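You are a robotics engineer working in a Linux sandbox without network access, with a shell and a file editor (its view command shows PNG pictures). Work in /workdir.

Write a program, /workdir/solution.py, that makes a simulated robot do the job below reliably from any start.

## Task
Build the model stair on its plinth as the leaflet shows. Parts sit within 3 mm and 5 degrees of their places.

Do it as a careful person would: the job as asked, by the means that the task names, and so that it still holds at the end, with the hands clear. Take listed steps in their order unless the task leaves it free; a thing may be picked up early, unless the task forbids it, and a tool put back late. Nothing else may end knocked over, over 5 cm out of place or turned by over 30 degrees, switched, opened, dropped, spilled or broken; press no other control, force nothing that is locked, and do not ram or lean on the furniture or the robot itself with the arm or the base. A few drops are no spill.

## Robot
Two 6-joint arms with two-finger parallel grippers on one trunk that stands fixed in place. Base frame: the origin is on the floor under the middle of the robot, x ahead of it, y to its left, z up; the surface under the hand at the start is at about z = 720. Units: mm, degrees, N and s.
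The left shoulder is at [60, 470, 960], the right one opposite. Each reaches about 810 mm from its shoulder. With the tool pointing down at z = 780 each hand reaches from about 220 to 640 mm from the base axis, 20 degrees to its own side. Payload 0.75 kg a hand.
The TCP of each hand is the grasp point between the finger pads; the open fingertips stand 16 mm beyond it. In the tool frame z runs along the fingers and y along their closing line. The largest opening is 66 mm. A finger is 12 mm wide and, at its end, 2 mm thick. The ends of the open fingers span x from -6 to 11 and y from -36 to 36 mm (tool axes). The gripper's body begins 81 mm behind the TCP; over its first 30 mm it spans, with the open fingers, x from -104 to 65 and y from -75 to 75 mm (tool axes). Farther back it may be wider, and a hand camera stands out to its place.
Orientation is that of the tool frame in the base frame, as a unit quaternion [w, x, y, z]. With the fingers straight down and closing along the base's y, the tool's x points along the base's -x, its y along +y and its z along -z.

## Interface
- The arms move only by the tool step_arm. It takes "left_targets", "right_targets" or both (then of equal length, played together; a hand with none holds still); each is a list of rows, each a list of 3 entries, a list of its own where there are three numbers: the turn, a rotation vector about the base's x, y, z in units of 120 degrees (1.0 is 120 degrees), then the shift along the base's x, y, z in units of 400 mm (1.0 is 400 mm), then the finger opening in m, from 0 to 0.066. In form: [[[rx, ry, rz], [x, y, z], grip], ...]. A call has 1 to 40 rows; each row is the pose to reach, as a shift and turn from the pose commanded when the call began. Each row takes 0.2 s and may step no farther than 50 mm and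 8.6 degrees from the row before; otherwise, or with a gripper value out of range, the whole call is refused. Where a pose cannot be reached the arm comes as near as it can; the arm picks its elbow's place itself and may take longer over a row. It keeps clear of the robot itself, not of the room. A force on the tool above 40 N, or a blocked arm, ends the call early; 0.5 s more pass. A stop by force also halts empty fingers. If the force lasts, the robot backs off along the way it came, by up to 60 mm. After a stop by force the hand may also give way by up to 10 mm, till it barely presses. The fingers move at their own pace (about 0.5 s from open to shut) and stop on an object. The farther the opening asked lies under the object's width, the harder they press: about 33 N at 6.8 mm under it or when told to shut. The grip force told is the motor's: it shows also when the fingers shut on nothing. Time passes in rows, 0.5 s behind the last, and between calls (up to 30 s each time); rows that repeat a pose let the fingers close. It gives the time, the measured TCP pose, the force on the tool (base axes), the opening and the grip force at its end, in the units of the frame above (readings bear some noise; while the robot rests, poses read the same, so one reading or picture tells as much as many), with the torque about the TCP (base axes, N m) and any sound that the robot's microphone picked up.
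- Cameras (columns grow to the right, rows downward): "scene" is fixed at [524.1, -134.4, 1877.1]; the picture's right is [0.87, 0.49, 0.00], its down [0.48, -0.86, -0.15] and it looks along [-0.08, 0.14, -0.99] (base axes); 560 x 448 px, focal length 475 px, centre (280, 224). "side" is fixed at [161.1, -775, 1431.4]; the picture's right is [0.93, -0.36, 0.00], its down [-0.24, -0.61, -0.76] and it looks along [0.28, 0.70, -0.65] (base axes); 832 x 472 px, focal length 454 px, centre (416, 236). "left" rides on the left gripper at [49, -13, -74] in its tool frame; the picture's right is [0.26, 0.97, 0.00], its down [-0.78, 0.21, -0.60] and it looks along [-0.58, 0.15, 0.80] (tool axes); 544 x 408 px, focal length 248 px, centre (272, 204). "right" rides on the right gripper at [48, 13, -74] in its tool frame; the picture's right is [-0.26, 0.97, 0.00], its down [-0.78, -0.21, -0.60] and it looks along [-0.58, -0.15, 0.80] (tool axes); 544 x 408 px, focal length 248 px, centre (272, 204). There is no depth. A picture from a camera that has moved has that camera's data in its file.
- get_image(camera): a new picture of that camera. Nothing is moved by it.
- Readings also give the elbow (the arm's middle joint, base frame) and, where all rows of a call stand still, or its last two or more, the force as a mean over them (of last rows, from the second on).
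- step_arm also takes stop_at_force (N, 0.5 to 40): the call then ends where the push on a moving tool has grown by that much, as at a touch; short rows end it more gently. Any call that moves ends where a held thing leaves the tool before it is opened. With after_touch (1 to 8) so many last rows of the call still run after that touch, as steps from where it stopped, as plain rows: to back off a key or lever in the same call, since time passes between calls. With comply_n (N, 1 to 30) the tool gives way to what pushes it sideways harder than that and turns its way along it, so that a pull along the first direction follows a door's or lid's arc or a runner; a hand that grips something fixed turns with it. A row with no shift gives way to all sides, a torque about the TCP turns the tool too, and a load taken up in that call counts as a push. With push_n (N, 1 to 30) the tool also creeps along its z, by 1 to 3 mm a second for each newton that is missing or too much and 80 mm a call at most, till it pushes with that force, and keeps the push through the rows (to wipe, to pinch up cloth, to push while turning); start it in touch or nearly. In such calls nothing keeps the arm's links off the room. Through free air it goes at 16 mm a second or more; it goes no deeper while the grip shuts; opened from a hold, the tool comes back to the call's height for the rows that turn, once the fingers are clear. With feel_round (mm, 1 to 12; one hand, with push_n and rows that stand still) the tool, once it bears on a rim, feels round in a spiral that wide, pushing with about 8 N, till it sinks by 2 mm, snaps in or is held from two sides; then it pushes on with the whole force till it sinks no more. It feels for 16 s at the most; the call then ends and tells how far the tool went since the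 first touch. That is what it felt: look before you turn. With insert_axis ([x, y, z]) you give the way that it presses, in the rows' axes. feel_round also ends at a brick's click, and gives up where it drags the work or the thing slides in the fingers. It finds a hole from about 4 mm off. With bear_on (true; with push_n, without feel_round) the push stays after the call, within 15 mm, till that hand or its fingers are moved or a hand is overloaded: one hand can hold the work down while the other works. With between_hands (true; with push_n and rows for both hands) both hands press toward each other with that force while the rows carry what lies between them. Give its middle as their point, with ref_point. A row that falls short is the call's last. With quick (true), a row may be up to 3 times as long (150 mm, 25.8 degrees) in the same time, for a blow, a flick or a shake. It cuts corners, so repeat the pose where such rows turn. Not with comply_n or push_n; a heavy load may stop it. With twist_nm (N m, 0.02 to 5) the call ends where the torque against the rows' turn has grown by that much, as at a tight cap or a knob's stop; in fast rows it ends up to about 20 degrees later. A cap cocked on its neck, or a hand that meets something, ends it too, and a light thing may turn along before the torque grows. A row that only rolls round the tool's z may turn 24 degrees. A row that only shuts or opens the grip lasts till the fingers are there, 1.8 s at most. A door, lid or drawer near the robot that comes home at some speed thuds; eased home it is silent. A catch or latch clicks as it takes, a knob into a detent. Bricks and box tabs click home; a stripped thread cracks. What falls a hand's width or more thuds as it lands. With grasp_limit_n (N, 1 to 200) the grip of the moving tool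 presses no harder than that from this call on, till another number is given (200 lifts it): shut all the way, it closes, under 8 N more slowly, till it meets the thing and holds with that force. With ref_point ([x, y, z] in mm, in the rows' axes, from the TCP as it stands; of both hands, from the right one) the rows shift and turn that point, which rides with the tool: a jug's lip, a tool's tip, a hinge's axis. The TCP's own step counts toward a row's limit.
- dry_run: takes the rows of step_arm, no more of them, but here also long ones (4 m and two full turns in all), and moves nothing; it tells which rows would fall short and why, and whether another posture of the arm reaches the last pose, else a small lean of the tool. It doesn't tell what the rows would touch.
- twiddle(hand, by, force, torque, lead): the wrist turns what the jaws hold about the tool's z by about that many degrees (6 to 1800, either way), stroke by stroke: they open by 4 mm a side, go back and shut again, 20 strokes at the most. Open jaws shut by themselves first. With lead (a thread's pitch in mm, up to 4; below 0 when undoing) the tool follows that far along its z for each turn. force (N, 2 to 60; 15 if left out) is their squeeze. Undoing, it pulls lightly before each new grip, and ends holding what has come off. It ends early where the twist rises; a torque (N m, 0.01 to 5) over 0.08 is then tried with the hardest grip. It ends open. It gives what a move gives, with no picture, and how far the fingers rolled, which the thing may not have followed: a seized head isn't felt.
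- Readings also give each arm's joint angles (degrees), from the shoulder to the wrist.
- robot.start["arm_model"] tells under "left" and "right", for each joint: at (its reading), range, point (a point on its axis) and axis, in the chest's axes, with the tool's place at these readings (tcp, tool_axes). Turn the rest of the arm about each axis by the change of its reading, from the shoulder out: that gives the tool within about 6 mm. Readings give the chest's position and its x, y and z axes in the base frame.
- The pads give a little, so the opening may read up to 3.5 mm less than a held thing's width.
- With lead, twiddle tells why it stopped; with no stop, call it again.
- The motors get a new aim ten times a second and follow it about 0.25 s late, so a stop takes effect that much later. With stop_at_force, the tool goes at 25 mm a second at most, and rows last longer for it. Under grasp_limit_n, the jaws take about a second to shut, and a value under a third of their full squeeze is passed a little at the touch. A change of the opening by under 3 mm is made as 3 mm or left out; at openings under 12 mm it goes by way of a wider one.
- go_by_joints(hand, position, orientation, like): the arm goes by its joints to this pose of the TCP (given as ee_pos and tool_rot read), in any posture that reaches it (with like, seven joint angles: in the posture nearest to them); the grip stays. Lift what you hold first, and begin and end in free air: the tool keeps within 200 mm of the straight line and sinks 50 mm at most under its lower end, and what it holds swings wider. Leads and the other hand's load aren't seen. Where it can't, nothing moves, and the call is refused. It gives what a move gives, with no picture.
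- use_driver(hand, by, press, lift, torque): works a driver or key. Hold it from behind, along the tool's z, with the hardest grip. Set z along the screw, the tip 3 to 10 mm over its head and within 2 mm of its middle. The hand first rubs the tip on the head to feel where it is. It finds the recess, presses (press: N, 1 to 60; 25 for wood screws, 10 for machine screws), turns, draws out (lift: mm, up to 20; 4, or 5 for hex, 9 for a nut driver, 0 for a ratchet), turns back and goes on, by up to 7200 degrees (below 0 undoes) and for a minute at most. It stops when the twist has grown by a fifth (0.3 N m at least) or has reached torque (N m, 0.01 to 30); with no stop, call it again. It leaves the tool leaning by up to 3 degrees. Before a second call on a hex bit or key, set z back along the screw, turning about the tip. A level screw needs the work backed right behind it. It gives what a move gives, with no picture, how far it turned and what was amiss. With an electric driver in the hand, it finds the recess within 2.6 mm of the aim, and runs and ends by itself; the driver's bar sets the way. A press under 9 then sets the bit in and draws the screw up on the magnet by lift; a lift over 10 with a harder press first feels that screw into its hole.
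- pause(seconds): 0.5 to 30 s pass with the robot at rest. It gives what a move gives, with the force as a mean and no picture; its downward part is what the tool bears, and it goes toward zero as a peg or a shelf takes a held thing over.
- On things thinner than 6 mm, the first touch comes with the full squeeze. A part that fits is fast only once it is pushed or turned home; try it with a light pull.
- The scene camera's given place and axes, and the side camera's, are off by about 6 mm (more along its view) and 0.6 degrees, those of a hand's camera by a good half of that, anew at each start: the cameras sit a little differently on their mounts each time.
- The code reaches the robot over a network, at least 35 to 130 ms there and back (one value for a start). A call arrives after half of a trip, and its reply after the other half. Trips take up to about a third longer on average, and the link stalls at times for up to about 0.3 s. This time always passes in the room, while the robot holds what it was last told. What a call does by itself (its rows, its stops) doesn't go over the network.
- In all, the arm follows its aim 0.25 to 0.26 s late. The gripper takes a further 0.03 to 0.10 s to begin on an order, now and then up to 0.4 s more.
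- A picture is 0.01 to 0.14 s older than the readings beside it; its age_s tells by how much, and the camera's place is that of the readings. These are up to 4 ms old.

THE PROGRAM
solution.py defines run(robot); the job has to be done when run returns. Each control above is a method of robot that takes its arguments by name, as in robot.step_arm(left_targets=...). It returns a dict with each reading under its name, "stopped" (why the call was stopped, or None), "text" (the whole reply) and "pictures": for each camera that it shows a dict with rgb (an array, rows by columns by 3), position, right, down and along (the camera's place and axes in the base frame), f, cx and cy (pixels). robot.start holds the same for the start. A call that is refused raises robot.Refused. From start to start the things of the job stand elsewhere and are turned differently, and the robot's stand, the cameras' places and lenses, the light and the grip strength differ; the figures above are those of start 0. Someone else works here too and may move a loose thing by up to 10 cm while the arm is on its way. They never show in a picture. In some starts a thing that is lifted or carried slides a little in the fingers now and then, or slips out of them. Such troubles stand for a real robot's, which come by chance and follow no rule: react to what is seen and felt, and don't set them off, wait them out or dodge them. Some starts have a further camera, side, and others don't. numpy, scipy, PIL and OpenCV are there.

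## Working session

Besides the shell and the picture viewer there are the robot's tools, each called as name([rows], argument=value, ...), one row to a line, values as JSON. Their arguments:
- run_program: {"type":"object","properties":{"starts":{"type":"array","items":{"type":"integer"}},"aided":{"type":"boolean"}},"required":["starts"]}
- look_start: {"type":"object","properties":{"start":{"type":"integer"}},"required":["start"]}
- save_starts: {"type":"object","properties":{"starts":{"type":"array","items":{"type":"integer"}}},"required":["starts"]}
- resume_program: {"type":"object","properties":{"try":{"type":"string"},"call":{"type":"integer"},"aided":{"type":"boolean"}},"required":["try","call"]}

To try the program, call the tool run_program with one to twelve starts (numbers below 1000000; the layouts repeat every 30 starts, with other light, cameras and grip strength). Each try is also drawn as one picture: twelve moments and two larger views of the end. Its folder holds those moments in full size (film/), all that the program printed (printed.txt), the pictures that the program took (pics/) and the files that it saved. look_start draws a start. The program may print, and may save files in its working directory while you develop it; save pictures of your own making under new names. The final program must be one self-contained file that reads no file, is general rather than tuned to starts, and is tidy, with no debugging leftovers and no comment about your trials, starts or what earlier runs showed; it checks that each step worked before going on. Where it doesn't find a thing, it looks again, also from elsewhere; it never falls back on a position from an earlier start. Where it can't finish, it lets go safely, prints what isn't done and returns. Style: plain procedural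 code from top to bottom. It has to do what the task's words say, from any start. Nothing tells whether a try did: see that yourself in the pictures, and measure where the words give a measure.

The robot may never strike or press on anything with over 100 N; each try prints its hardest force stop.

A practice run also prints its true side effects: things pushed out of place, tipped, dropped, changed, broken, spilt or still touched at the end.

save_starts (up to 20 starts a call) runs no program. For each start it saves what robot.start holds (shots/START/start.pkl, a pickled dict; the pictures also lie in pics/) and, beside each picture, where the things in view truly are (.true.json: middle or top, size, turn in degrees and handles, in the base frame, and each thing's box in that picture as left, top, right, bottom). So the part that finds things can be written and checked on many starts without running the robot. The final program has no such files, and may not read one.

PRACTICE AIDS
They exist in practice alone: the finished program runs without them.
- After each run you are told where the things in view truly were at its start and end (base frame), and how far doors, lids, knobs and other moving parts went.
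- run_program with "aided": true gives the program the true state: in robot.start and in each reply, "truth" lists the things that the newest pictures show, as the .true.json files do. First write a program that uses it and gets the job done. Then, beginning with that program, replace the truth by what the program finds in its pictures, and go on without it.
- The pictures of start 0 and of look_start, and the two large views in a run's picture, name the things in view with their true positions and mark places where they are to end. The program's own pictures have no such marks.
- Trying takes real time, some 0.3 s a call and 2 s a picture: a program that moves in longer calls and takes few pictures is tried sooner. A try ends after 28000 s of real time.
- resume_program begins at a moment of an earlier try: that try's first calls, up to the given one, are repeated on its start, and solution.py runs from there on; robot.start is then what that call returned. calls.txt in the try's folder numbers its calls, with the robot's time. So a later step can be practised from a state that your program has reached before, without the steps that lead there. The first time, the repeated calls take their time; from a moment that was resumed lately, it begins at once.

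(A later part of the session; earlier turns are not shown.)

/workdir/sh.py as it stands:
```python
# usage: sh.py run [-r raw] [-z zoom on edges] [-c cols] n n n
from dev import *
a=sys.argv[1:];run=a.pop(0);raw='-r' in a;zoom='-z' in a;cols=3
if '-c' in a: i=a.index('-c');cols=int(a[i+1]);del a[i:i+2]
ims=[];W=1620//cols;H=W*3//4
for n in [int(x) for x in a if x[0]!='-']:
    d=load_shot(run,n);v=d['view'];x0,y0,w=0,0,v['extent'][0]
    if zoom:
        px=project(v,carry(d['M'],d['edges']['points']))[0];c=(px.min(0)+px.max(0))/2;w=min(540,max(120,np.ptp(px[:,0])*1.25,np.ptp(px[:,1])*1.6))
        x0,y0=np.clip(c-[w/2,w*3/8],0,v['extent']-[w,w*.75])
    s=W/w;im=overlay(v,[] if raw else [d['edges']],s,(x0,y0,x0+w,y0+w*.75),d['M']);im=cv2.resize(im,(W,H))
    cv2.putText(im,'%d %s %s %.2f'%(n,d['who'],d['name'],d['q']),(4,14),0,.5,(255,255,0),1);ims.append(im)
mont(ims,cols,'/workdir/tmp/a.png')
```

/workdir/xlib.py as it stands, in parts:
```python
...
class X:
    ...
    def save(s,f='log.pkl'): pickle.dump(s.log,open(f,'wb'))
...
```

```bash
cd /workdir; OMP_NUM_THREADS=1 python3 sh.py 059_start183 -c 4 -z 508 509 511 513 2>&1 | tail -3; cp tmp/a.png tmp/c.png; OMP_NUM_THREADS=1 python3 sh.py 059_start183 -c 4 -z -r 508 509 511 513; python3 -c "
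from PIL import Image
a=Image.open('tmp/c.png');b=Image.open('tmp/a.png');m=Image.new('RGB',(a.width,a.height*2));m.paste(a,(0,0));m.paste(b,(0,a.height));m.save('tmp/a.png')"; cat src/d_see.py
```

```text
# ---------------------------------------------------------------- matching shapes to pictures

# Brightness and redness (red less blue) of each stuff's upturned face.
TONES = np.array([(125, 3), (215, 0), (125, 90), (72, 42), (130, 50), (35, 12), (35, 0), (200, 0)], float)
REDNESS_WEIGHT = 1.3


def view_of(picture, camera):
    """A picture made ready for matching; camera is its believed frame."""
    rgb = picture['rgb'].astype(np.float32)
    tones = np.dstack([rgb.mean(2), REDNESS_WEIGHT * (rgb[..., 0] - rgb[..., 2])])
    return dict(rgb=picture['rgb'], tones=cv2.GaussianBlur(tones, (0, 0), 0.6), T=camera, f=picture['f'],
                centre=np.array([picture['cx'], picture['cy']]) - 0.5, extent=np.array(rgb.shape[1::-1]))


def project(view, points):
    q = (points - view['T'][:3, 3]) @ view['T'][:3, :3]
    depth = np.maximum(q[..., 2], 1e-3)
    return q[..., :2] / depth[..., None] * view['f'] + view['centre'], depth


def rays_of(view, pixels):
    flat = (np.asarray(pixels, float) - view['centre']) / view['f']
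    return np.concatenate([flat, np.ones(flat.shape[:-1] + (1,))], -1) @ view['T'][:3, :3].T


def outline(form, T, eye):
    """Points and tangents on a body's edges and, as seen from eye, on the outlines of its round pieces."""
    x, y, z, r, slope, stuff = form['rounds'].T
    o = carry(inverse(T), eye)
    cosine = (r + slope * (o[2] - z)) / (np.hypot(o[0] - x, o[1] - y) + 1e-9)
    points, tangents = [form['points']], [form['tangents']]
    inner, side = [np.where(form['rim'], HOLE, -1)], [np.cross(EZ, form['tangents'])]
    for sign in (1, -1):
        angle = np.arctan2(o[1] - y, o[0] - x) + sign * np.arccos(np.clip(cosine, -1, 1))
        c, s, seen = np.cos(angle), np.sin(angle), np.abs(cosine) < 0.97
        points.append(np.c_[x + r * c, y + r * s, z][seen])
        tangents.append(unit(np.c_[slope * c, slope * s, np.ones(len(c))])[seen])
        inner.append(stuff[seen].astype(int))
        side.append(unit(np.c_[-c, -s, slope])[seen])
    R = T[:3, :3].T
    return carry(T, np.vstack(points)), np.vstack(tangents) @ R, np.concatenate(inner), np.vstack(side) @ R


def sight(view, wanted, others, screens=(), spacing=4.0, limit=1000):
    """The edges of the wanted bodies that the view should show, each with the change of tone expected across it.

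    Others may hide them; screens are bodies known only roughly, near which nothing is taken."""
    eye, bodies = view['T'][:3, 3], list(wanted) + list(others)
    points, tangents, inner, side = map(np.concatenate, zip(*(outline(form, T, eye) for form, T in wanted)))
    pixels, depth = project(view, points)
    along = project(view, points + 0.5 * tangents)[0] - pixels
    inside = (pixels > 5).all(1) & (pixels < view['extent'] - 6).all(1)
    keep = np.flatnonzero((depth > 25) & inside & (size(along) * depth > 0.125 * view['f']))
    keep = keep[thinned(np.c_[pixels[keep], spacing * np.abs(unit(along[keep])), depth[keep]], spacing)]
    keep = keep[cast(bodies, eye, points[keep] - eye)[0] > 1 - 0.35 / depth[keep]]
    keep = keep[np.linspace(0, len(keep) - 1, min(len(keep), 2 * limit)).astype(int)]
    for offset in ((0, 0), (5, 0), (-5, 0), (0, 5), (0, -5)) if screens else ():
        keep = keep[cast(screens, eye, rays_of(view, pixels[keep] + offset))[0] > depth[keep] + 12]
    points, tangents, inner, side, pixels, depth = (a[keep] for a in (points, tangents, inner, side, pixels, depth))
    across = unit(along[keep])[:, ::-1] * [-1, 1]
    inward = np.sign(((project(view, points + 0.3 * side)[0] - pixels) * across).sum(1))
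    sides = []
    for sign in (-1, 1):
        reach, stuff, normal = cast(bodies + list(screens), eye, rays_of(view, pixels + sign * 0.7 * across))
        own = (inner >= 0) & (inward == sign)
        stuff[own], normal[own], reach[own] = inner[own], EX, depth[own]
        sides.append((stuff, normal, TONES[stuff] * (0.68 + 0.32 * np.maximum(normal[:, 2:], -0.5)), reach))
    (stuff_a, normal_a, tone_a, reach_a), (stuff_b, normal_b, tone_b, reach_b) = sides
    change = (tone_b - tone_a) * [1, REDNESS_WEIGHT]
    sure = (stuff_a != stuff_b) & (size(change) > 0.15 * (tone_a[:, 0] + tone_b[:, 0]))
    change = np.where(sure[:, None], change, (tone_a + tone_b) * [1, REDNESS_WEIGHT])
    keep = (stuff_a != stuff_b) | ((normal_a * normal_b).sum(1) < 0.9) | (np.abs(reach_b - reach_a) > 0.03 * depth)
    keep = np.flatnonzero(keep)
    keep = keep[thinned(np.c_[pixels[keep], spacing * np.abs(across[keep]), spacing * sure[keep]], spacing)]
    keep = keep[np.linspace(0, len(keep) - 1, min(len(keep), limit)).astype(int)]
    return dict(view=view, points=points[keep], tangents=tangents[keep], across=across[keep], sure=sure[keep],
                change=unit(change[keep]), weight=np.where(sure[keep], 1, 0.25), rim=inner[keep] == HOLE)


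def some(edges, keep):
    return {key: value if key == 'view' else value[keep] for key, value in edges.items()}


def strength_of(edges, steps):
    """How well changes of tone (edge by place by tone) agree with those expected: 0 to 1, and the contrast.

    Where both sides are of one stuff, only the brightness may change, either way."""
    bright, red = edges['change'].T[..., None]
    along, astray = steps[..., 0] * bright + steps[..., 1] * red, np.abs(steps[..., 1] * bright - steps[..., 0] * red)
    agree = np.maximum(np.where(edges['sure'][:, None], along, np.abs(along) - 1.5 * astray), 0)
    return agree ** 2 / (agree ** 2 + 0.12 ** 2), agree


def cross_sections(edges, M, reach):
    """The picture sampled across each edge once moved by M: pixels, directions, offsets, match and contrast."""
    view, points = edges['view'], carry(M, edges['points'])
    pixels = project(view, points)[0]
    along = unit(project(view, points + 0.5 * edges['tangents'] @ M[:3, :3].T)[0] - pixels)
    across = along[:, ::-1] * [-1, 1]
    offsets = np.arange(-reach - 1, reach + 1.01, 0.5)
    tones = 0
    for slide in (-1.3, 0, 1.3):
        at = (pixels[:, None] + offsets[:, None] * across[:, None] + slide * along[:, None]).astype(np.float32)
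        tones = tones + cv2.remap(view['tones'], at, None, cv2.INTER_LINEAR, borderMode=cv2.BORDER_REPLICATE) / 3
    level = cv2.blur(tones[..., 0], (13, 1), borderType=cv2.BORDER_REPLICATE)[:, 2:-2, None]
    return (pixels, across, offsets[2:-2], *strength_of(edges, (tones[:, 4:] - tones[:, :-4]) / (level + 25)))


def peaks_of(offsets, match, contrast):
    """The local maxima of each cross-section: their exact offsets and their match (0 elsewhere)."""
    before, here, after = contrast[:, :-2], contrast[:, 1:-1], contrast[:, 2:]
    peak = (here > before) & (here >= after)
    shift = np.where(peak, 0.25 * (before - after) / np.minimum(before - 2 * here + after, -1e-9), 0)
    return offsets[1:-1] + shift, np.where(peak, match[:, 1:-1], 0)


def slopes_of(view, points, across, pivot):
    """How far points move along across (pixels) for each mm of shift and each degree of turn about pivot."""
    R = view['T'][:3, :3]
    q = (points - view['T'][:3, 3]) @ R
    q[:, 2] = np.maximum(q[:, 2], 5)
    pull = np.c_[across, -(across * q[:, :2]).sum(1) / q[:, 2]] * (view['f'] / q[:, 2:]) @ R.T
    return np.c_[pull, np.radians(np.cross(points - pivot, pull))]


def settle(sets, pivot, spread, start=np.zeros(6), widths=(2.0, 1.3, 0.8), mean=np.zeros(6)):
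    """The rigid motion of the edges in sets that fits their pictures best.

    spread is the covariance of that motion's shift and turn about pivot, beforehand, about mean.
    Gives the shift and turn, their covariance, and how well the edges match: 0 to 1."""
    x, belief, trust = start, np.linalg.inv(spread), np.concatenate([edges['weight'] for edges in sets])
    for width in widths:
        M, lines = motion(x, pivot), []
        for edges in sets:
            _, across, offsets, match, contrast = cross_sections(edges, M, np.ceil(2.5 * width + 1))
            slopes = slopes_of(edges['view'], carry(M, edges['points']), across, pivot + x[:3])
            lines.append((slopes, *peaks_of(offsets, match, contrast)))
        slopes, places, match = map(np.concatenate, zip(*lines))
        step = np.zeros(6)
        for _ in range(4):
            near = match * np.exp(-0.5 * ((places - (slopes @ step)[:, None]) / width) ** 2)
            weight = near.sum(1)
            aim = (near * places).sum(1) / (weight + 1e-9)
            weight = weight / (weight + 0.3) * trust ** min(0.7 * width, 2) / (2 * width) ** 2
            total = belief + slopes.T @ (slopes * weight[:, None])
            step = np.linalg.solve(total, slopes.T @ (weight * aim) - belief @ (x - mean))
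        x = np.r_[x[:3] + step[:3], turn_of(turn(step[3:]) @ turn(x[3:]))]
    return x, np.linalg.inv(total), near.max(1) @ trust / np.where(trust < 1, trust / 2, trust).sum()


def scan(edges, pivot, trials, blur):
    """A rough match, summed over the edges, for each of their trial shifts and turns."""
    view, total, scores = edges['view'], edges['weight'].sum(), []
    edges = some(edges, np.sort(np.argsort(np.arange(len(edges['weight'])) * 0.618 % 1 / edges['weight'])[:250]))
    soft = cv2.GaussianBlur(view['tones'], (0, 0), blur)
    field = np.dstack([cv2.Sobel(soft, -1, 1, 0), cv2.Sobel(soft, -1, 0, 1)]) * (0.2 * blur) / (soft[..., :1] + 25)
    for chunk in np.array_split(trials, len(trials) // 400 + 1):
        M = motion(chunk, pivot)
        pixels = project(view, carry(M, edges['points']))[0]
        along = unit(project(view, carry(M, edges['points'] + 0.5 * edges['tangents']))[0] - pixels)
        at = sampled(field, pixels)
        steps = at[..., 2:] * along[..., :1] - at[..., :2] * along[..., 1:]
        scores.append(np.average(strength_of(edges, steps.transpose(1, 0, 2))[0], 0, edges['weight']))
    return total * np.concatenate(scores)


def distinct_best(scores, places, apart, count):
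    """The indices of the highest scores among sets of points that lie that far from each other."""
    scores, best = np.array(scores, float), []
    for _ in range(count):
        best.append(scores.argmax())
        scores[size(places - places[best[-1]]).mean(1) < apart] -= 1e4
    return best


def seek(sets, pivot, spread, trials=None):
    """settle, where the edges may lie too far from their places for that alone: from the best of many trial motions."""
    root = np.linalg.cholesky(spread).T
    few = [(edges['view'], edges['points'][::len(edges['points']) // 12 + 1]) for edges in sets]
    span = np.sqrt(((spots_of(few, pivot, 0.1 * root) - spots_of(few, pivot, np.zeros(6))) ** 2).sum((0, 2)).mean()) * 10
    if span < 1.5:
        return settle(sets, pivot, spread)
    if trials is None:
        trials = CHANCE.normal(size=(int(min(3000, 30 * span ** 2)), 6)) @ root * 1.25
    for blur, count, width in ((min(5, 1 + span / 5), 24, 0.3), (min(3, 1 + span / 10), 10, 0.12), (1.5, 4, 0)):
        scores = sum(scan(edges, pivot, trials, blur) for edges in sets)
        best = distinct_best(scores, spots_of(few, pivot, trials), 1.5 * blur, count)
        near = CHANCE.normal(size=(int(np.clip(5 * span, 12, 70)), 1, 6)) @ root * width * min(1, 25 / span)
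        starts, trials = trials[best], np.vstack([trials[best], (trials[best] + near).reshape(-1, 6)])
    results = [settle(sets, pivot, spread, start, (4.0, 3.0, 2.0, 1.3, 0.8)) for start in [np.zeros(6), *starts]]
    total = sum(edges['weight'].sum() for edges in sets)
    return max(results + [settle(sets, pivot, spread)], key=lambda r: total * r[2] - r[0] @ np.linalg.solve(spread, r[0]))


def spots_of(few, pivot, x):
    return np.concatenate([project(view, carry(motion(x, pivot), points))[0] for view, points in few], -2)


def sampled(field, pixels):
    return cv2.remap(field, np.clip(pixels, -9, 9999).astype(np.float32), None, cv2.INTER_LINEAR)


def grid(*spans):
    """Trial motions: every combination of six (half range, step) spans; 0 for one that stays fixed."""
    axes = [np.arange(-(s[0] // s[1]), s[0] // s[1] + 1) * s[1] if s else [0.0] for s in spans]
    return np.stack(np.meshgrid(*axes, indexing='ij'), -1).reshape(-1, 6)
```

View /workdir/tmp/a.png

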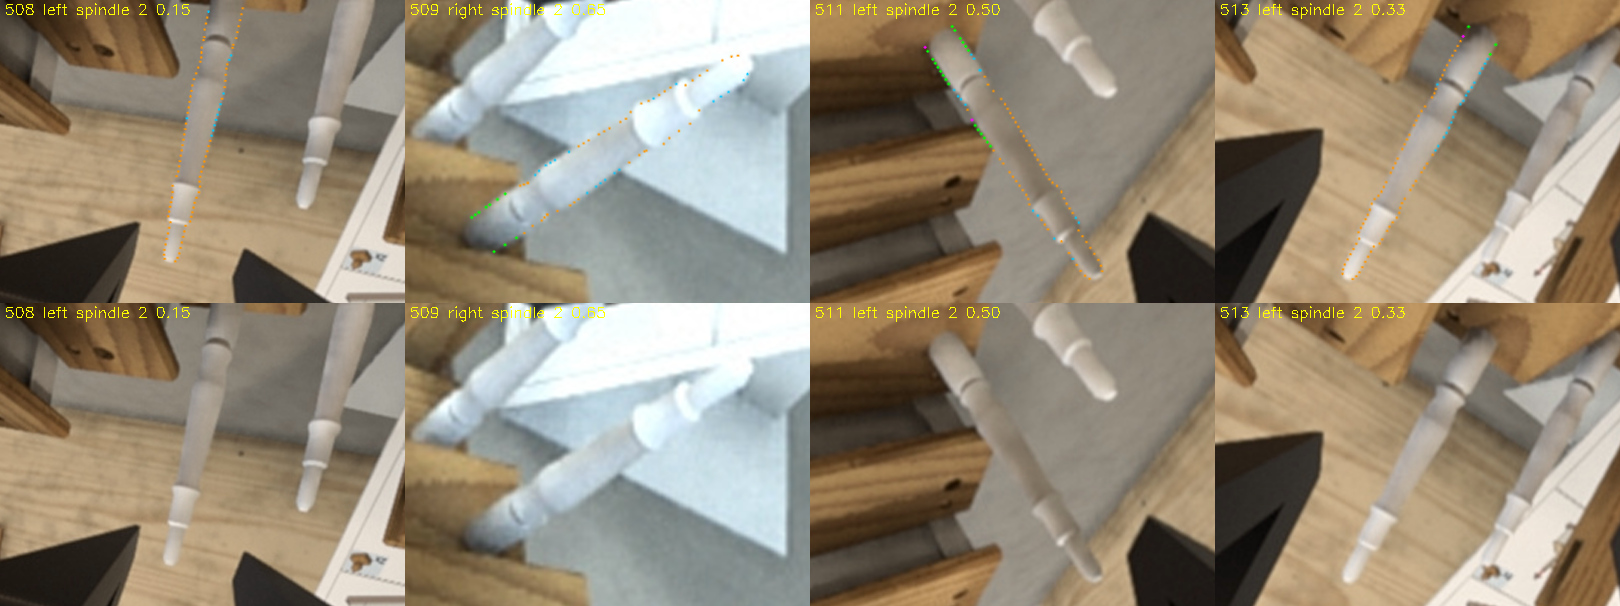

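```bash
cd /workdir; grep -n "^def cast" -A42 src/a_geom.py; grep -n "BENCH, " src/a_geom.py; cat dev.py | head -60; cat tmp/t_151b.py | head -40
```

```text
208:def cast(bodies, origin, rays):
209-    """Where rays from origin first meet a body: the multiple of each ray, the stuff and the face's normal."""
210-    reach, stuff, normal = np.full(len(rays), 1e6), np.full(len(rays), BENCH), np.tile(EZ, (len(rays), 1))
211-    for form, T in bodies:
212-        o, d = (origin - T[:3, 3]) @ T[:3, :3], rays @ T[:3, :3] + 1e-9
213-        a, b = (form['low'] - o) / d, (form['high'] - o) / d
214-        near = np.flatnonzero(np.maximum(np.minimum(a, b).max(1), 0) < np.minimum(np.maximum(a, b).min(1), reach))
215-        if not len(near):
216-            continue
217-        planes = form['planes']
218-        slope = (d[near] @ planes[..., :3].reshape(-1, 3).T).reshape(len(near), *planes.shape[:2])
219-        t = -(planes[..., :3] @ o + planes[..., 3]) / slope
220-        entries = np.where(slope < 0, t, -1e9)
221-        enter = entries.max(2)
222-        enter[(enter > np.where(slope > 0, t, 1e9).min(2)) | (enter < 0)] = 1e7
223-        piece, rows = enter.argmin(1), np.arange(len(near))
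224-        first = enter[rows, piece] < reach[near]
225-        rows, piece, near = rows[first], piece[first], near[first]
226-        reach[near], stuff[near] = enter[rows, piece], form['stuff'][piece]
227-        normal[near] = planes[piece, entries[rows, piece].argmax(1), :3] @ T[:3, :3].T
228-    return reach, stuff, normal
83:BENCH, WHITE, OAK, WALNUT, BOARD, HOLE, BLACK, PAPER = range(8)
import sys,pickle,glob,time
sys.path.insert(0,'/workdir')
from mont import mont
RESUME=None;LAST=99;DROP=[]
for _f in sorted(glob.glob('/workdir/src/*.py'))+['/workdir/devhook.py']: exec(compile(open(_f).read(),_f,'exec'),globals())
DEV['save']=False
def load_shot(run,n):
    d=pickle.load(open(glob.glob('/workdir/runs/%s*/dbg/%d.pkl'%(run,n))[0],'rb'))
    v=view_of(dict(rgb=cv2.imdecode(d['png'],1),f=d['f'],cx=d['centre'][0]+.5,cy=d['centre'][1]+.5),d['T'])
    d['view']=v;d['edges']={k:(x.astype(float) if x.dtype==np.float32 else x) for k,x in d['edges'].items()};d['edges']['view']=v
    return d
def world_at(run,d,tag=None):
    """world as at a shot (arms at their believed tool poses)"""
    world=dict(parts=parts_list(),fixed=[(f,np.eye(4)) for f in [PLINTH]+RACKS])
    load_state(world,sorted(glob.glob('/workdir/runs/%s*/st/%s.pkl'%(run,tag or '*')))[0])
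    P=d['poses']
    for n,a in world['arms'].items():
        a['width']=P[n][1];a['q']=joints_for(a,P[n][0]);a['held']=None
    for p in world['parts']:
        p['T']=None
        if p['name'] in P:
            T,p['done'],p['holder']=P[p['name']]
            p['T']=T if not p['holder'] else inverse(P[p['holder']][0])@T
            if p['holder']: world['arms'][p['holder']]['held']=p
    return world
exec(open('/workdir/tmp/t_151.py').read().split('for n in map')[0])
for n,c in((383,'left'),(384,'right'),(387,'right'),(390,'right'),(391,'left'),(392,'right')):
    p=pic(n,c);T=base@camera_of(p);mount=st['arms'][c]['mount']
    standing=[P[k] for k in('plain string','bored string','riser 1','riser 2','riser 3')]
    for k,sp in enumerate([variances(12,12,12,3,3,3),variances(2,2,2,1,1,1),variances(1,1,1,.5,.5,.5)]):
        v=view_of(p,T);scr=hand_bodies(c,T@inverse(mount),26 if c=='left' else 66)[:2]
        e=sight(v,fixed+standing,[],scr);pv=e['points'].mean(0)
        x,_,m=seek([e],pv,sp);T=inverse(motion(x,pv))@T
    v=view_of(p,T);f,T0=P['riser 4'];e=sight(v,[(f,T0)],fixed+standing,scr,3)
    if len(e['points']): x,_,mm=seek([e],T0[:3,3],variances(.6,.6,1,.7,.7,.7));print(n,'standing %.2f'%m,'weight',e['weight'].sum(),'sure',e['sure'].sum(),'match %.2f'%mm,x)
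    ims.append(overlay(v,[e],1.1)[::-1,::-1]);lab.append(n)
mont(ims,3,'/workdir/tmp/a.png',1,lab)
```

```bash
cd /workdir; ls; wc -l src/*.py; cat src/d_see.py
```

```text
__pycache__
ba.py
build.py
dev.py
devhook.py
f.sh
geo.py
lg.sh
mont.py
old
olddev.py
pics
plot.py
r.sh
runs
sh.py
shots
shw.py
sm.py
solution.py
src
start0
tmp
vw.py
x.txt
xlib.py
   228 src/a_geom.py
   224 src/b_arm.py
   182 src/c_kit.py
   207 src/d_see.py
   369 src/e_plan.py
   420 src/f_look.py
   495 src/g_job.py
  2125 total
# ---------------------------------------------------------------- matching shapes to pictures

# Brightness and redness (red less blue) of each stuff's upturned face.
TONES = np.array([(125, 3), (215, 0), (125, 90), (72, 42), (130, 50), (35, 12), (35, 0), (200, 0)], float)
REDNESS_WEIGHT = 1.3


def view_of(picture, camera):
    """A picture made ready for matching; camera is its believed frame."""
    rgb = picture['rgb'].astype(np.float32)
    tones = np.dstack([rgb.mean(2), REDNESS_WEIGHT * (rgb[..., 0] - rgb[..., 2])])
    return dict(rgb=picture['rgb'], tones=cv2.GaussianBlur(tones, (0, 0), 0.6), T=camera, f=picture['f'],
                centre=np.array([picture['cx'], picture['cy']]) - 0.5, extent=np.array(rgb.shape[1::-1]))


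def project(view, points):
    q = (points - view['T'][:3, 3]) @ view['T'][:3, :3]
    depth = np.maximum(q[..., 2], 1e-3)
    return q[..., :2] / depth[..., None] * view['f'] + view['centre'], depth


def rays_of(view, pixels):
    flat = (np.asarray(pixels, float) - view['centre']) / view['f']
    return np.concatenate([flat, np.ones(flat.shape[:-1] + (1,))], -1) @ view['T'][:3, :3].T


def outline(form, T, eye):
    """Points and tangents on a body's edges and, as seen from eye, on the outlines of its round pieces."""
    x, y, z, r, slope, stuff = form['rounds'].T
    o = carry(inverse(T), eye)
    cosine = (r + slope * (o[2] - z)) / (np.hypot(o[0] - x, o[1] - y) + 1e-9)
    points, tangents = [form['points']], [form['tangents']]
    inner, side = [np.where(form['rim'], HOLE, -1)], [np.cross(EZ, form['tangents'])]
    for sign in (1, -1):
        angle = np.arctan2(o[1] - y, o[0] - x) + sign * np.arccos(np.clip(cosine, -1, 1))
        c, s, seen = np.cos(angle), np.sin(angle), np.abs(cosine) < 0.97
        points.append(np.c_[x + r * c, y + r * s, z][seen])
        tangents.append(unit(np.c_[slope * c, slope * s, np.ones(len(c))])[seen])
        inner.append(stuff[seen].astype(int))
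        side.append(unit(np.c_[-c, -s, slope])[seen])
    R = T[:3, :3].T
    return carry(T, np.vstack(points)), np.vstack(tangents) @ R, np.concatenate(inner), np.vstack(side) @ R


def sight(view, wanted, others, screens=(), spacing=4.0, limit=1000):
    """The edges of the wanted bodies that the view should show, each with the change of tone expected across it.

    Others may hide them; screens are bodies known only roughly, near which nothing is taken."""
    eye, bodies = view['T'][:3, 3], list(wanted) + list(others)
    points, tangents, inner, side = map(np.concatenate, zip(*(outline(form, T, eye) for form, T in wanted)))
    pixels, depth = project(view, points)
    along = project(view, points + 0.5 * tangents)[0] - pixels
    inside = (pixels > 5).all(1) & (pixels < view['extent'] - 6).all(1)
    keep = np.flatnonzero((depth > 25) & inside & (size(along) * depth > 0.125 * view['f']))
    keep = keep[thinned(np.c_[pixels[keep], spacing * np.abs(unit(along[keep])), depth[keep]], spacing)]
    keep = keep[cast(bodies, eye, points[keep] - eye)[0] > 1 - 0.35 / depth[keep]]
    keep = keep[np.linspace(0, len(keep) - 1, min(len(keep), 2 * limit)).astype(int)]
    for offset in ((0, 0), (5, 0), (-5, 0), (0, 5), (0, -5)) if screens else ():
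        keep = keep[cast(screens, eye, rays_of(view, pixels[keep] + offset))[0] > depth[keep] + 12]
    points, tangents, inner, side, pixels, depth = (a[keep] for a in (points, tangents, inner, side, pixels, depth))
    across = unit(along[keep])[:, ::-1] * [-1, 1]
    inward = np.sign(((project(view, points + 0.3 * side)[0] - pixels) * across).sum(1))
    sides = []
    for sign in (-1, 1):
        reach, stuff, normal = cast(bodies + list(screens), eye, rays_of(view, pixels + sign * 0.7 * across))
        own = (inner >= 0) & (inward == sign)
        stuff[own], normal[own], reach[own] = inner[own], EX, depth[own]
        sides.append((stuff, normal, TONES[stuff] * (0.68 + 0.32 * np.maximum(normal[:, 2:], -0.5)), reach))
    (stuff_a, normal_a, tone_a, reach_a), (stuff_b, normal_b, tone_b, reach_b) = sides
    change = (tone_b - tone_a) * [1, REDNESS_WEIGHT]
    sure = (stuff_a != stuff_b) & (size(change) > 0.15 * (tone_a[:, 0] + tone_b[:, 0]))
    change = np.where(sure[:, None], change, (tone_a + tone_b) * [1, REDNESS_WEIGHT])
    keep = (stuff_a != stuff_b) | ((normal_a * normal_b).sum(1) < 0.9) | (np.abs(reach_b - reach_a) > 0.03 * depth)
    keep = np.flatnonzero(keep)
    keep = keep[thinned(np.c_[pixels[keep], spacing * np.abs(across[keep]), spacing * sure[keep]], spacing)]
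    keep = keep[np.linspace(0, len(keep) - 1, min(len(keep), limit)).astype(int)]
    return dict(view=view, points=points[keep], tangents=tangents[keep], across=across[keep], sure=sure[keep],
                change=unit(change[keep]), weight=np.where(sure[keep], 1, 0.25), rim=inner[keep] == HOLE)


def some(edges, keep):
    return {key: value if key == 'view' else value[keep] for key, value in edges.items()}


def strength_of(edges, steps):
    """How well changes of tone (edge by place by tone) agree with those expected: 0 to 1, and the contrast.

    Where both sides are of one stuff, only the brightness may change, either way."""
    bright, red = edges['change'].T[..., None]
    along, astray = steps[..., 0] * bright + steps[..., 1] * red, np.abs(steps[..., 1] * bright - steps[..., 0] * red)
    agree = np.maximum(np.where(edges['sure'][:, None], along, np.abs(along) - 1.5 * astray), 0)
    return agree ** 2 / (agree ** 2 + 0.12 ** 2), agree


def cross_sections(edges, M, reach):
    """The picture sampled across each edge once moved by M: pixels, directions, offsets, match and contrast."""
    view, points = edges['view'], carry(M, edges['points'])
    pixels = project(view, points)[0]
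    along = unit(project(view, points + 0.5 * edges['tangents'] @ M[:3, :3].T)[0] - pixels)
    across = along[:, ::-1] * [-1, 1]
    offsets = np.arange(-reach - 1, reach + 1.01, 0.5)
    tones = 0
    for slide in (-1.3, 0, 1.3):
        at = (pixels[:, None] + offsets[:, None] * across[:, None] + slide * along[:, None]).astype(np.float32)
        tones = tones + cv2.remap(view['tones'], at, None, cv2.INTER_LINEAR, borderMode=cv2.BORDER_REPLICATE) / 3
    level = cv2.blur(tones[..., 0], (13, 1), borderType=cv2.BORDER_REPLICATE)[:, 2:-2, None]
    return (pixels, across, offsets[2:-2], *strength_of(edges, (tones[:, 4:] - tones[:, :-4]) / (level + 25)))


def peaks_of(offsets, match, contrast):
    """The local maxima of each cross-section: their exact offsets and their match (0 elsewhere)."""
    before, here, after = contrast[:, :-2], contrast[:, 1:-1], contrast[:, 2:]
    peak = (here > before) & (here >= after)
    shift = np.where(peak, 0.25 * (before - after) / np.minimum(before - 2 * here + after, -1e-9), 0)
    return offsets[1:-1] + shift, np.where(peak, match[:, 1:-1], 0)


def slopes_of(view, points, across, pivot):
    """How far points move along across (pixels) for each mm of shift and each degree of turn about pivot."""
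    R = view['T'][:3, :3]
    q = (points - view['T'][:3, 3]) @ R
    q[:, 2] = np.maximum(q[:, 2], 5)
    pull = np.c_[across, -(across * q[:, :2]).sum(1) / q[:, 2]] * (view['f'] / q[:, 2:]) @ R.T
    return np.c_[pull, np.radians(np.cross(points - pivot, pull))]


def settle(sets, pivot, spread, start=np.zeros(6), widths=(2.0, 1.3, 0.8), mean=np.zeros(6)):
    """The rigid motion of the edges in sets that fits their pictures best.

    spread is the covariance of that motion's shift and turn about pivot, beforehand, about mean.
    Gives the shift and turn, their covariance, and how well the edges match: 0 to 1."""
    x, belief, trust = start, np.linalg.inv(spread), np.concatenate([edges['weight'] for edges in sets])
    for width in widths:
        M, lines = motion(x, pivot), []
        for edges in sets:
            _, across, offsets, match, contrast = cross_sections(edges, M, np.ceil(2.5 * width + 1))
            slopes = slopes_of(edges['view'], carry(M, edges['points']), across, pivot + x[:3])
            lines.append((slopes, *peaks_of(offsets, match, contrast)))
        slopes, places, match = map(np.concatenate, zip(*lines))
        step = np.zeros(6)
        for _ in range(4):
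            near = match * np.exp(-0.5 * ((places - (slopes @ step)[:, None]) / width) ** 2)
            weight = near.sum(1)
            aim = (near * places).sum(1) / (weight + 1e-9)
            weight = weight / (weight + 0.3) * trust ** min(0.7 * width, 2) / (2 * width) ** 2
            total = belief + slopes.T @ (slopes * weight[:, None])
            step = np.linalg.solve(total, slopes.T @ (weight * aim) - belief @ (x - mean))
        x = np.r_[x[:3] + step[:3], turn_of(turn(step[3:]) @ turn(x[3:]))]
    return x, np.linalg.inv(total), near.max(1) @ trust / np.where(trust < 1, trust / 2, trust).sum()


def scan(edges, pivot, trials, blur):
    """A rough match, summed over the edges, for each of their trial shifts and turns."""
    view, total, scores = edges['view'], edges['weight'].sum(), []
    edges = some(edges, np.sort(np.argsort(np.arange(len(edges['weight'])) * 0.618 % 1 / edges['weight'])[:250]))
    soft = cv2.GaussianBlur(view['tones'], (0, 0), blur)
    field = np.dstack([cv2.Sobel(soft, -1, 1, 0), cv2.Sobel(soft, -1, 0, 1)]) * (0.2 * blur) / (soft[..., :1] + 25)
    for chunk in np.array_split(trials, len(trials) // 400 + 1):
        M = motion(chunk, pivot)
        pixels = project(view, carry(M, edges['points']))[0]
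        along = unit(project(view, carry(M, edges['points'] + 0.5 * edges['tangents']))[0] - pixels)
        at = sampled(field, pixels)
        steps = at[..., 2:] * along[..., :1] - at[..., :2] * along[..., 1:]
        scores.append(np.average(strength_of(edges, steps.transpose(1, 0, 2))[0], 0, edges['weight']))
    return total * np.concatenate(scores)


def distinct_best(scores, places, apart, count):
    """The indices of the highest scores among sets of points that lie that far from each other."""
    scores, best = np.array(scores, float), []
    for _ in range(count):
        best.append(scores.argmax())
        scores[size(places - places[best[-1]]).mean(1) < apart] -= 1e4
    return best


def seek(sets, pivot, spread, trials=None):
    """settle, where the edges may lie too far from their places for that alone: from the best of many trial motions."""
    root = np.linalg.cholesky(spread).T
    few = [(edges['view'], edges['points'][::len(edges['points']) // 12 + 1]) for edges in sets]
    span = np.sqrt(((spots_of(few, pivot, 0.1 * root) - spots_of(few, pivot, np.zeros(6))) ** 2).sum((0, 2)).mean()) * 10
    if span < 1.5:
        return settle(sets, pivot, spread)
    if trials is None:
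        trials = CHANCE.normal(size=(int(min(3000, 30 * span ** 2)), 6)) @ root * 1.25
    for blur, count, width in ((min(5, 1 + span / 5), 24, 0.3), (min(3, 1 + span / 10), 10, 0.12), (1.5, 4, 0)):
        scores = sum(scan(edges, pivot, trials, blur) for edges in sets)
        best = distinct_best(scores, spots_of(few, pivot, trials), 1.5 * blur, count)
        near = CHANCE.normal(size=(int(np.clip(5 * span, 12, 70)), 1, 6)) @ root * width * min(1, 25 / span)
        starts, trials = trials[best], np.vstack([trials[best], (trials[best] + near).reshape(-1, 6)])
    results = [settle(sets, pivot, spread, start, (4.0, 3.0, 2.0, 1.3, 0.8)) for start in [np.zeros(6), *starts]]
    total = sum(edges['weight'].sum() for edges in sets)
    return max(results + [settle(sets, pivot, spread)], key=lambda r: total * r[2] - r[0] @ np.linalg.solve(spread, r[0]))


def spots_of(few, pivot, x):
    return np.concatenate([project(view, carry(motion(x, pivot), points))[0] for view, points in few], -2)


def sampled(field, pixels):
    return cv2.remap(field, np.clip(pixels, -9, 9999).astype(np.float32), None, cv2.INTER_LINEAR)


def grid(*spans):
    """Trial motions: every combination of six (half range, step) spans; 0 for one that stays fixed."""
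    axes = [np.arange(-(s[0] // s[1]), s[0] // s[1] + 1) * s[1] if s else [0.0] for s in spans]
    return np.stack(np.meshgrid(*axes, indexing='ij'), -1).reshape(-1, 6)
```

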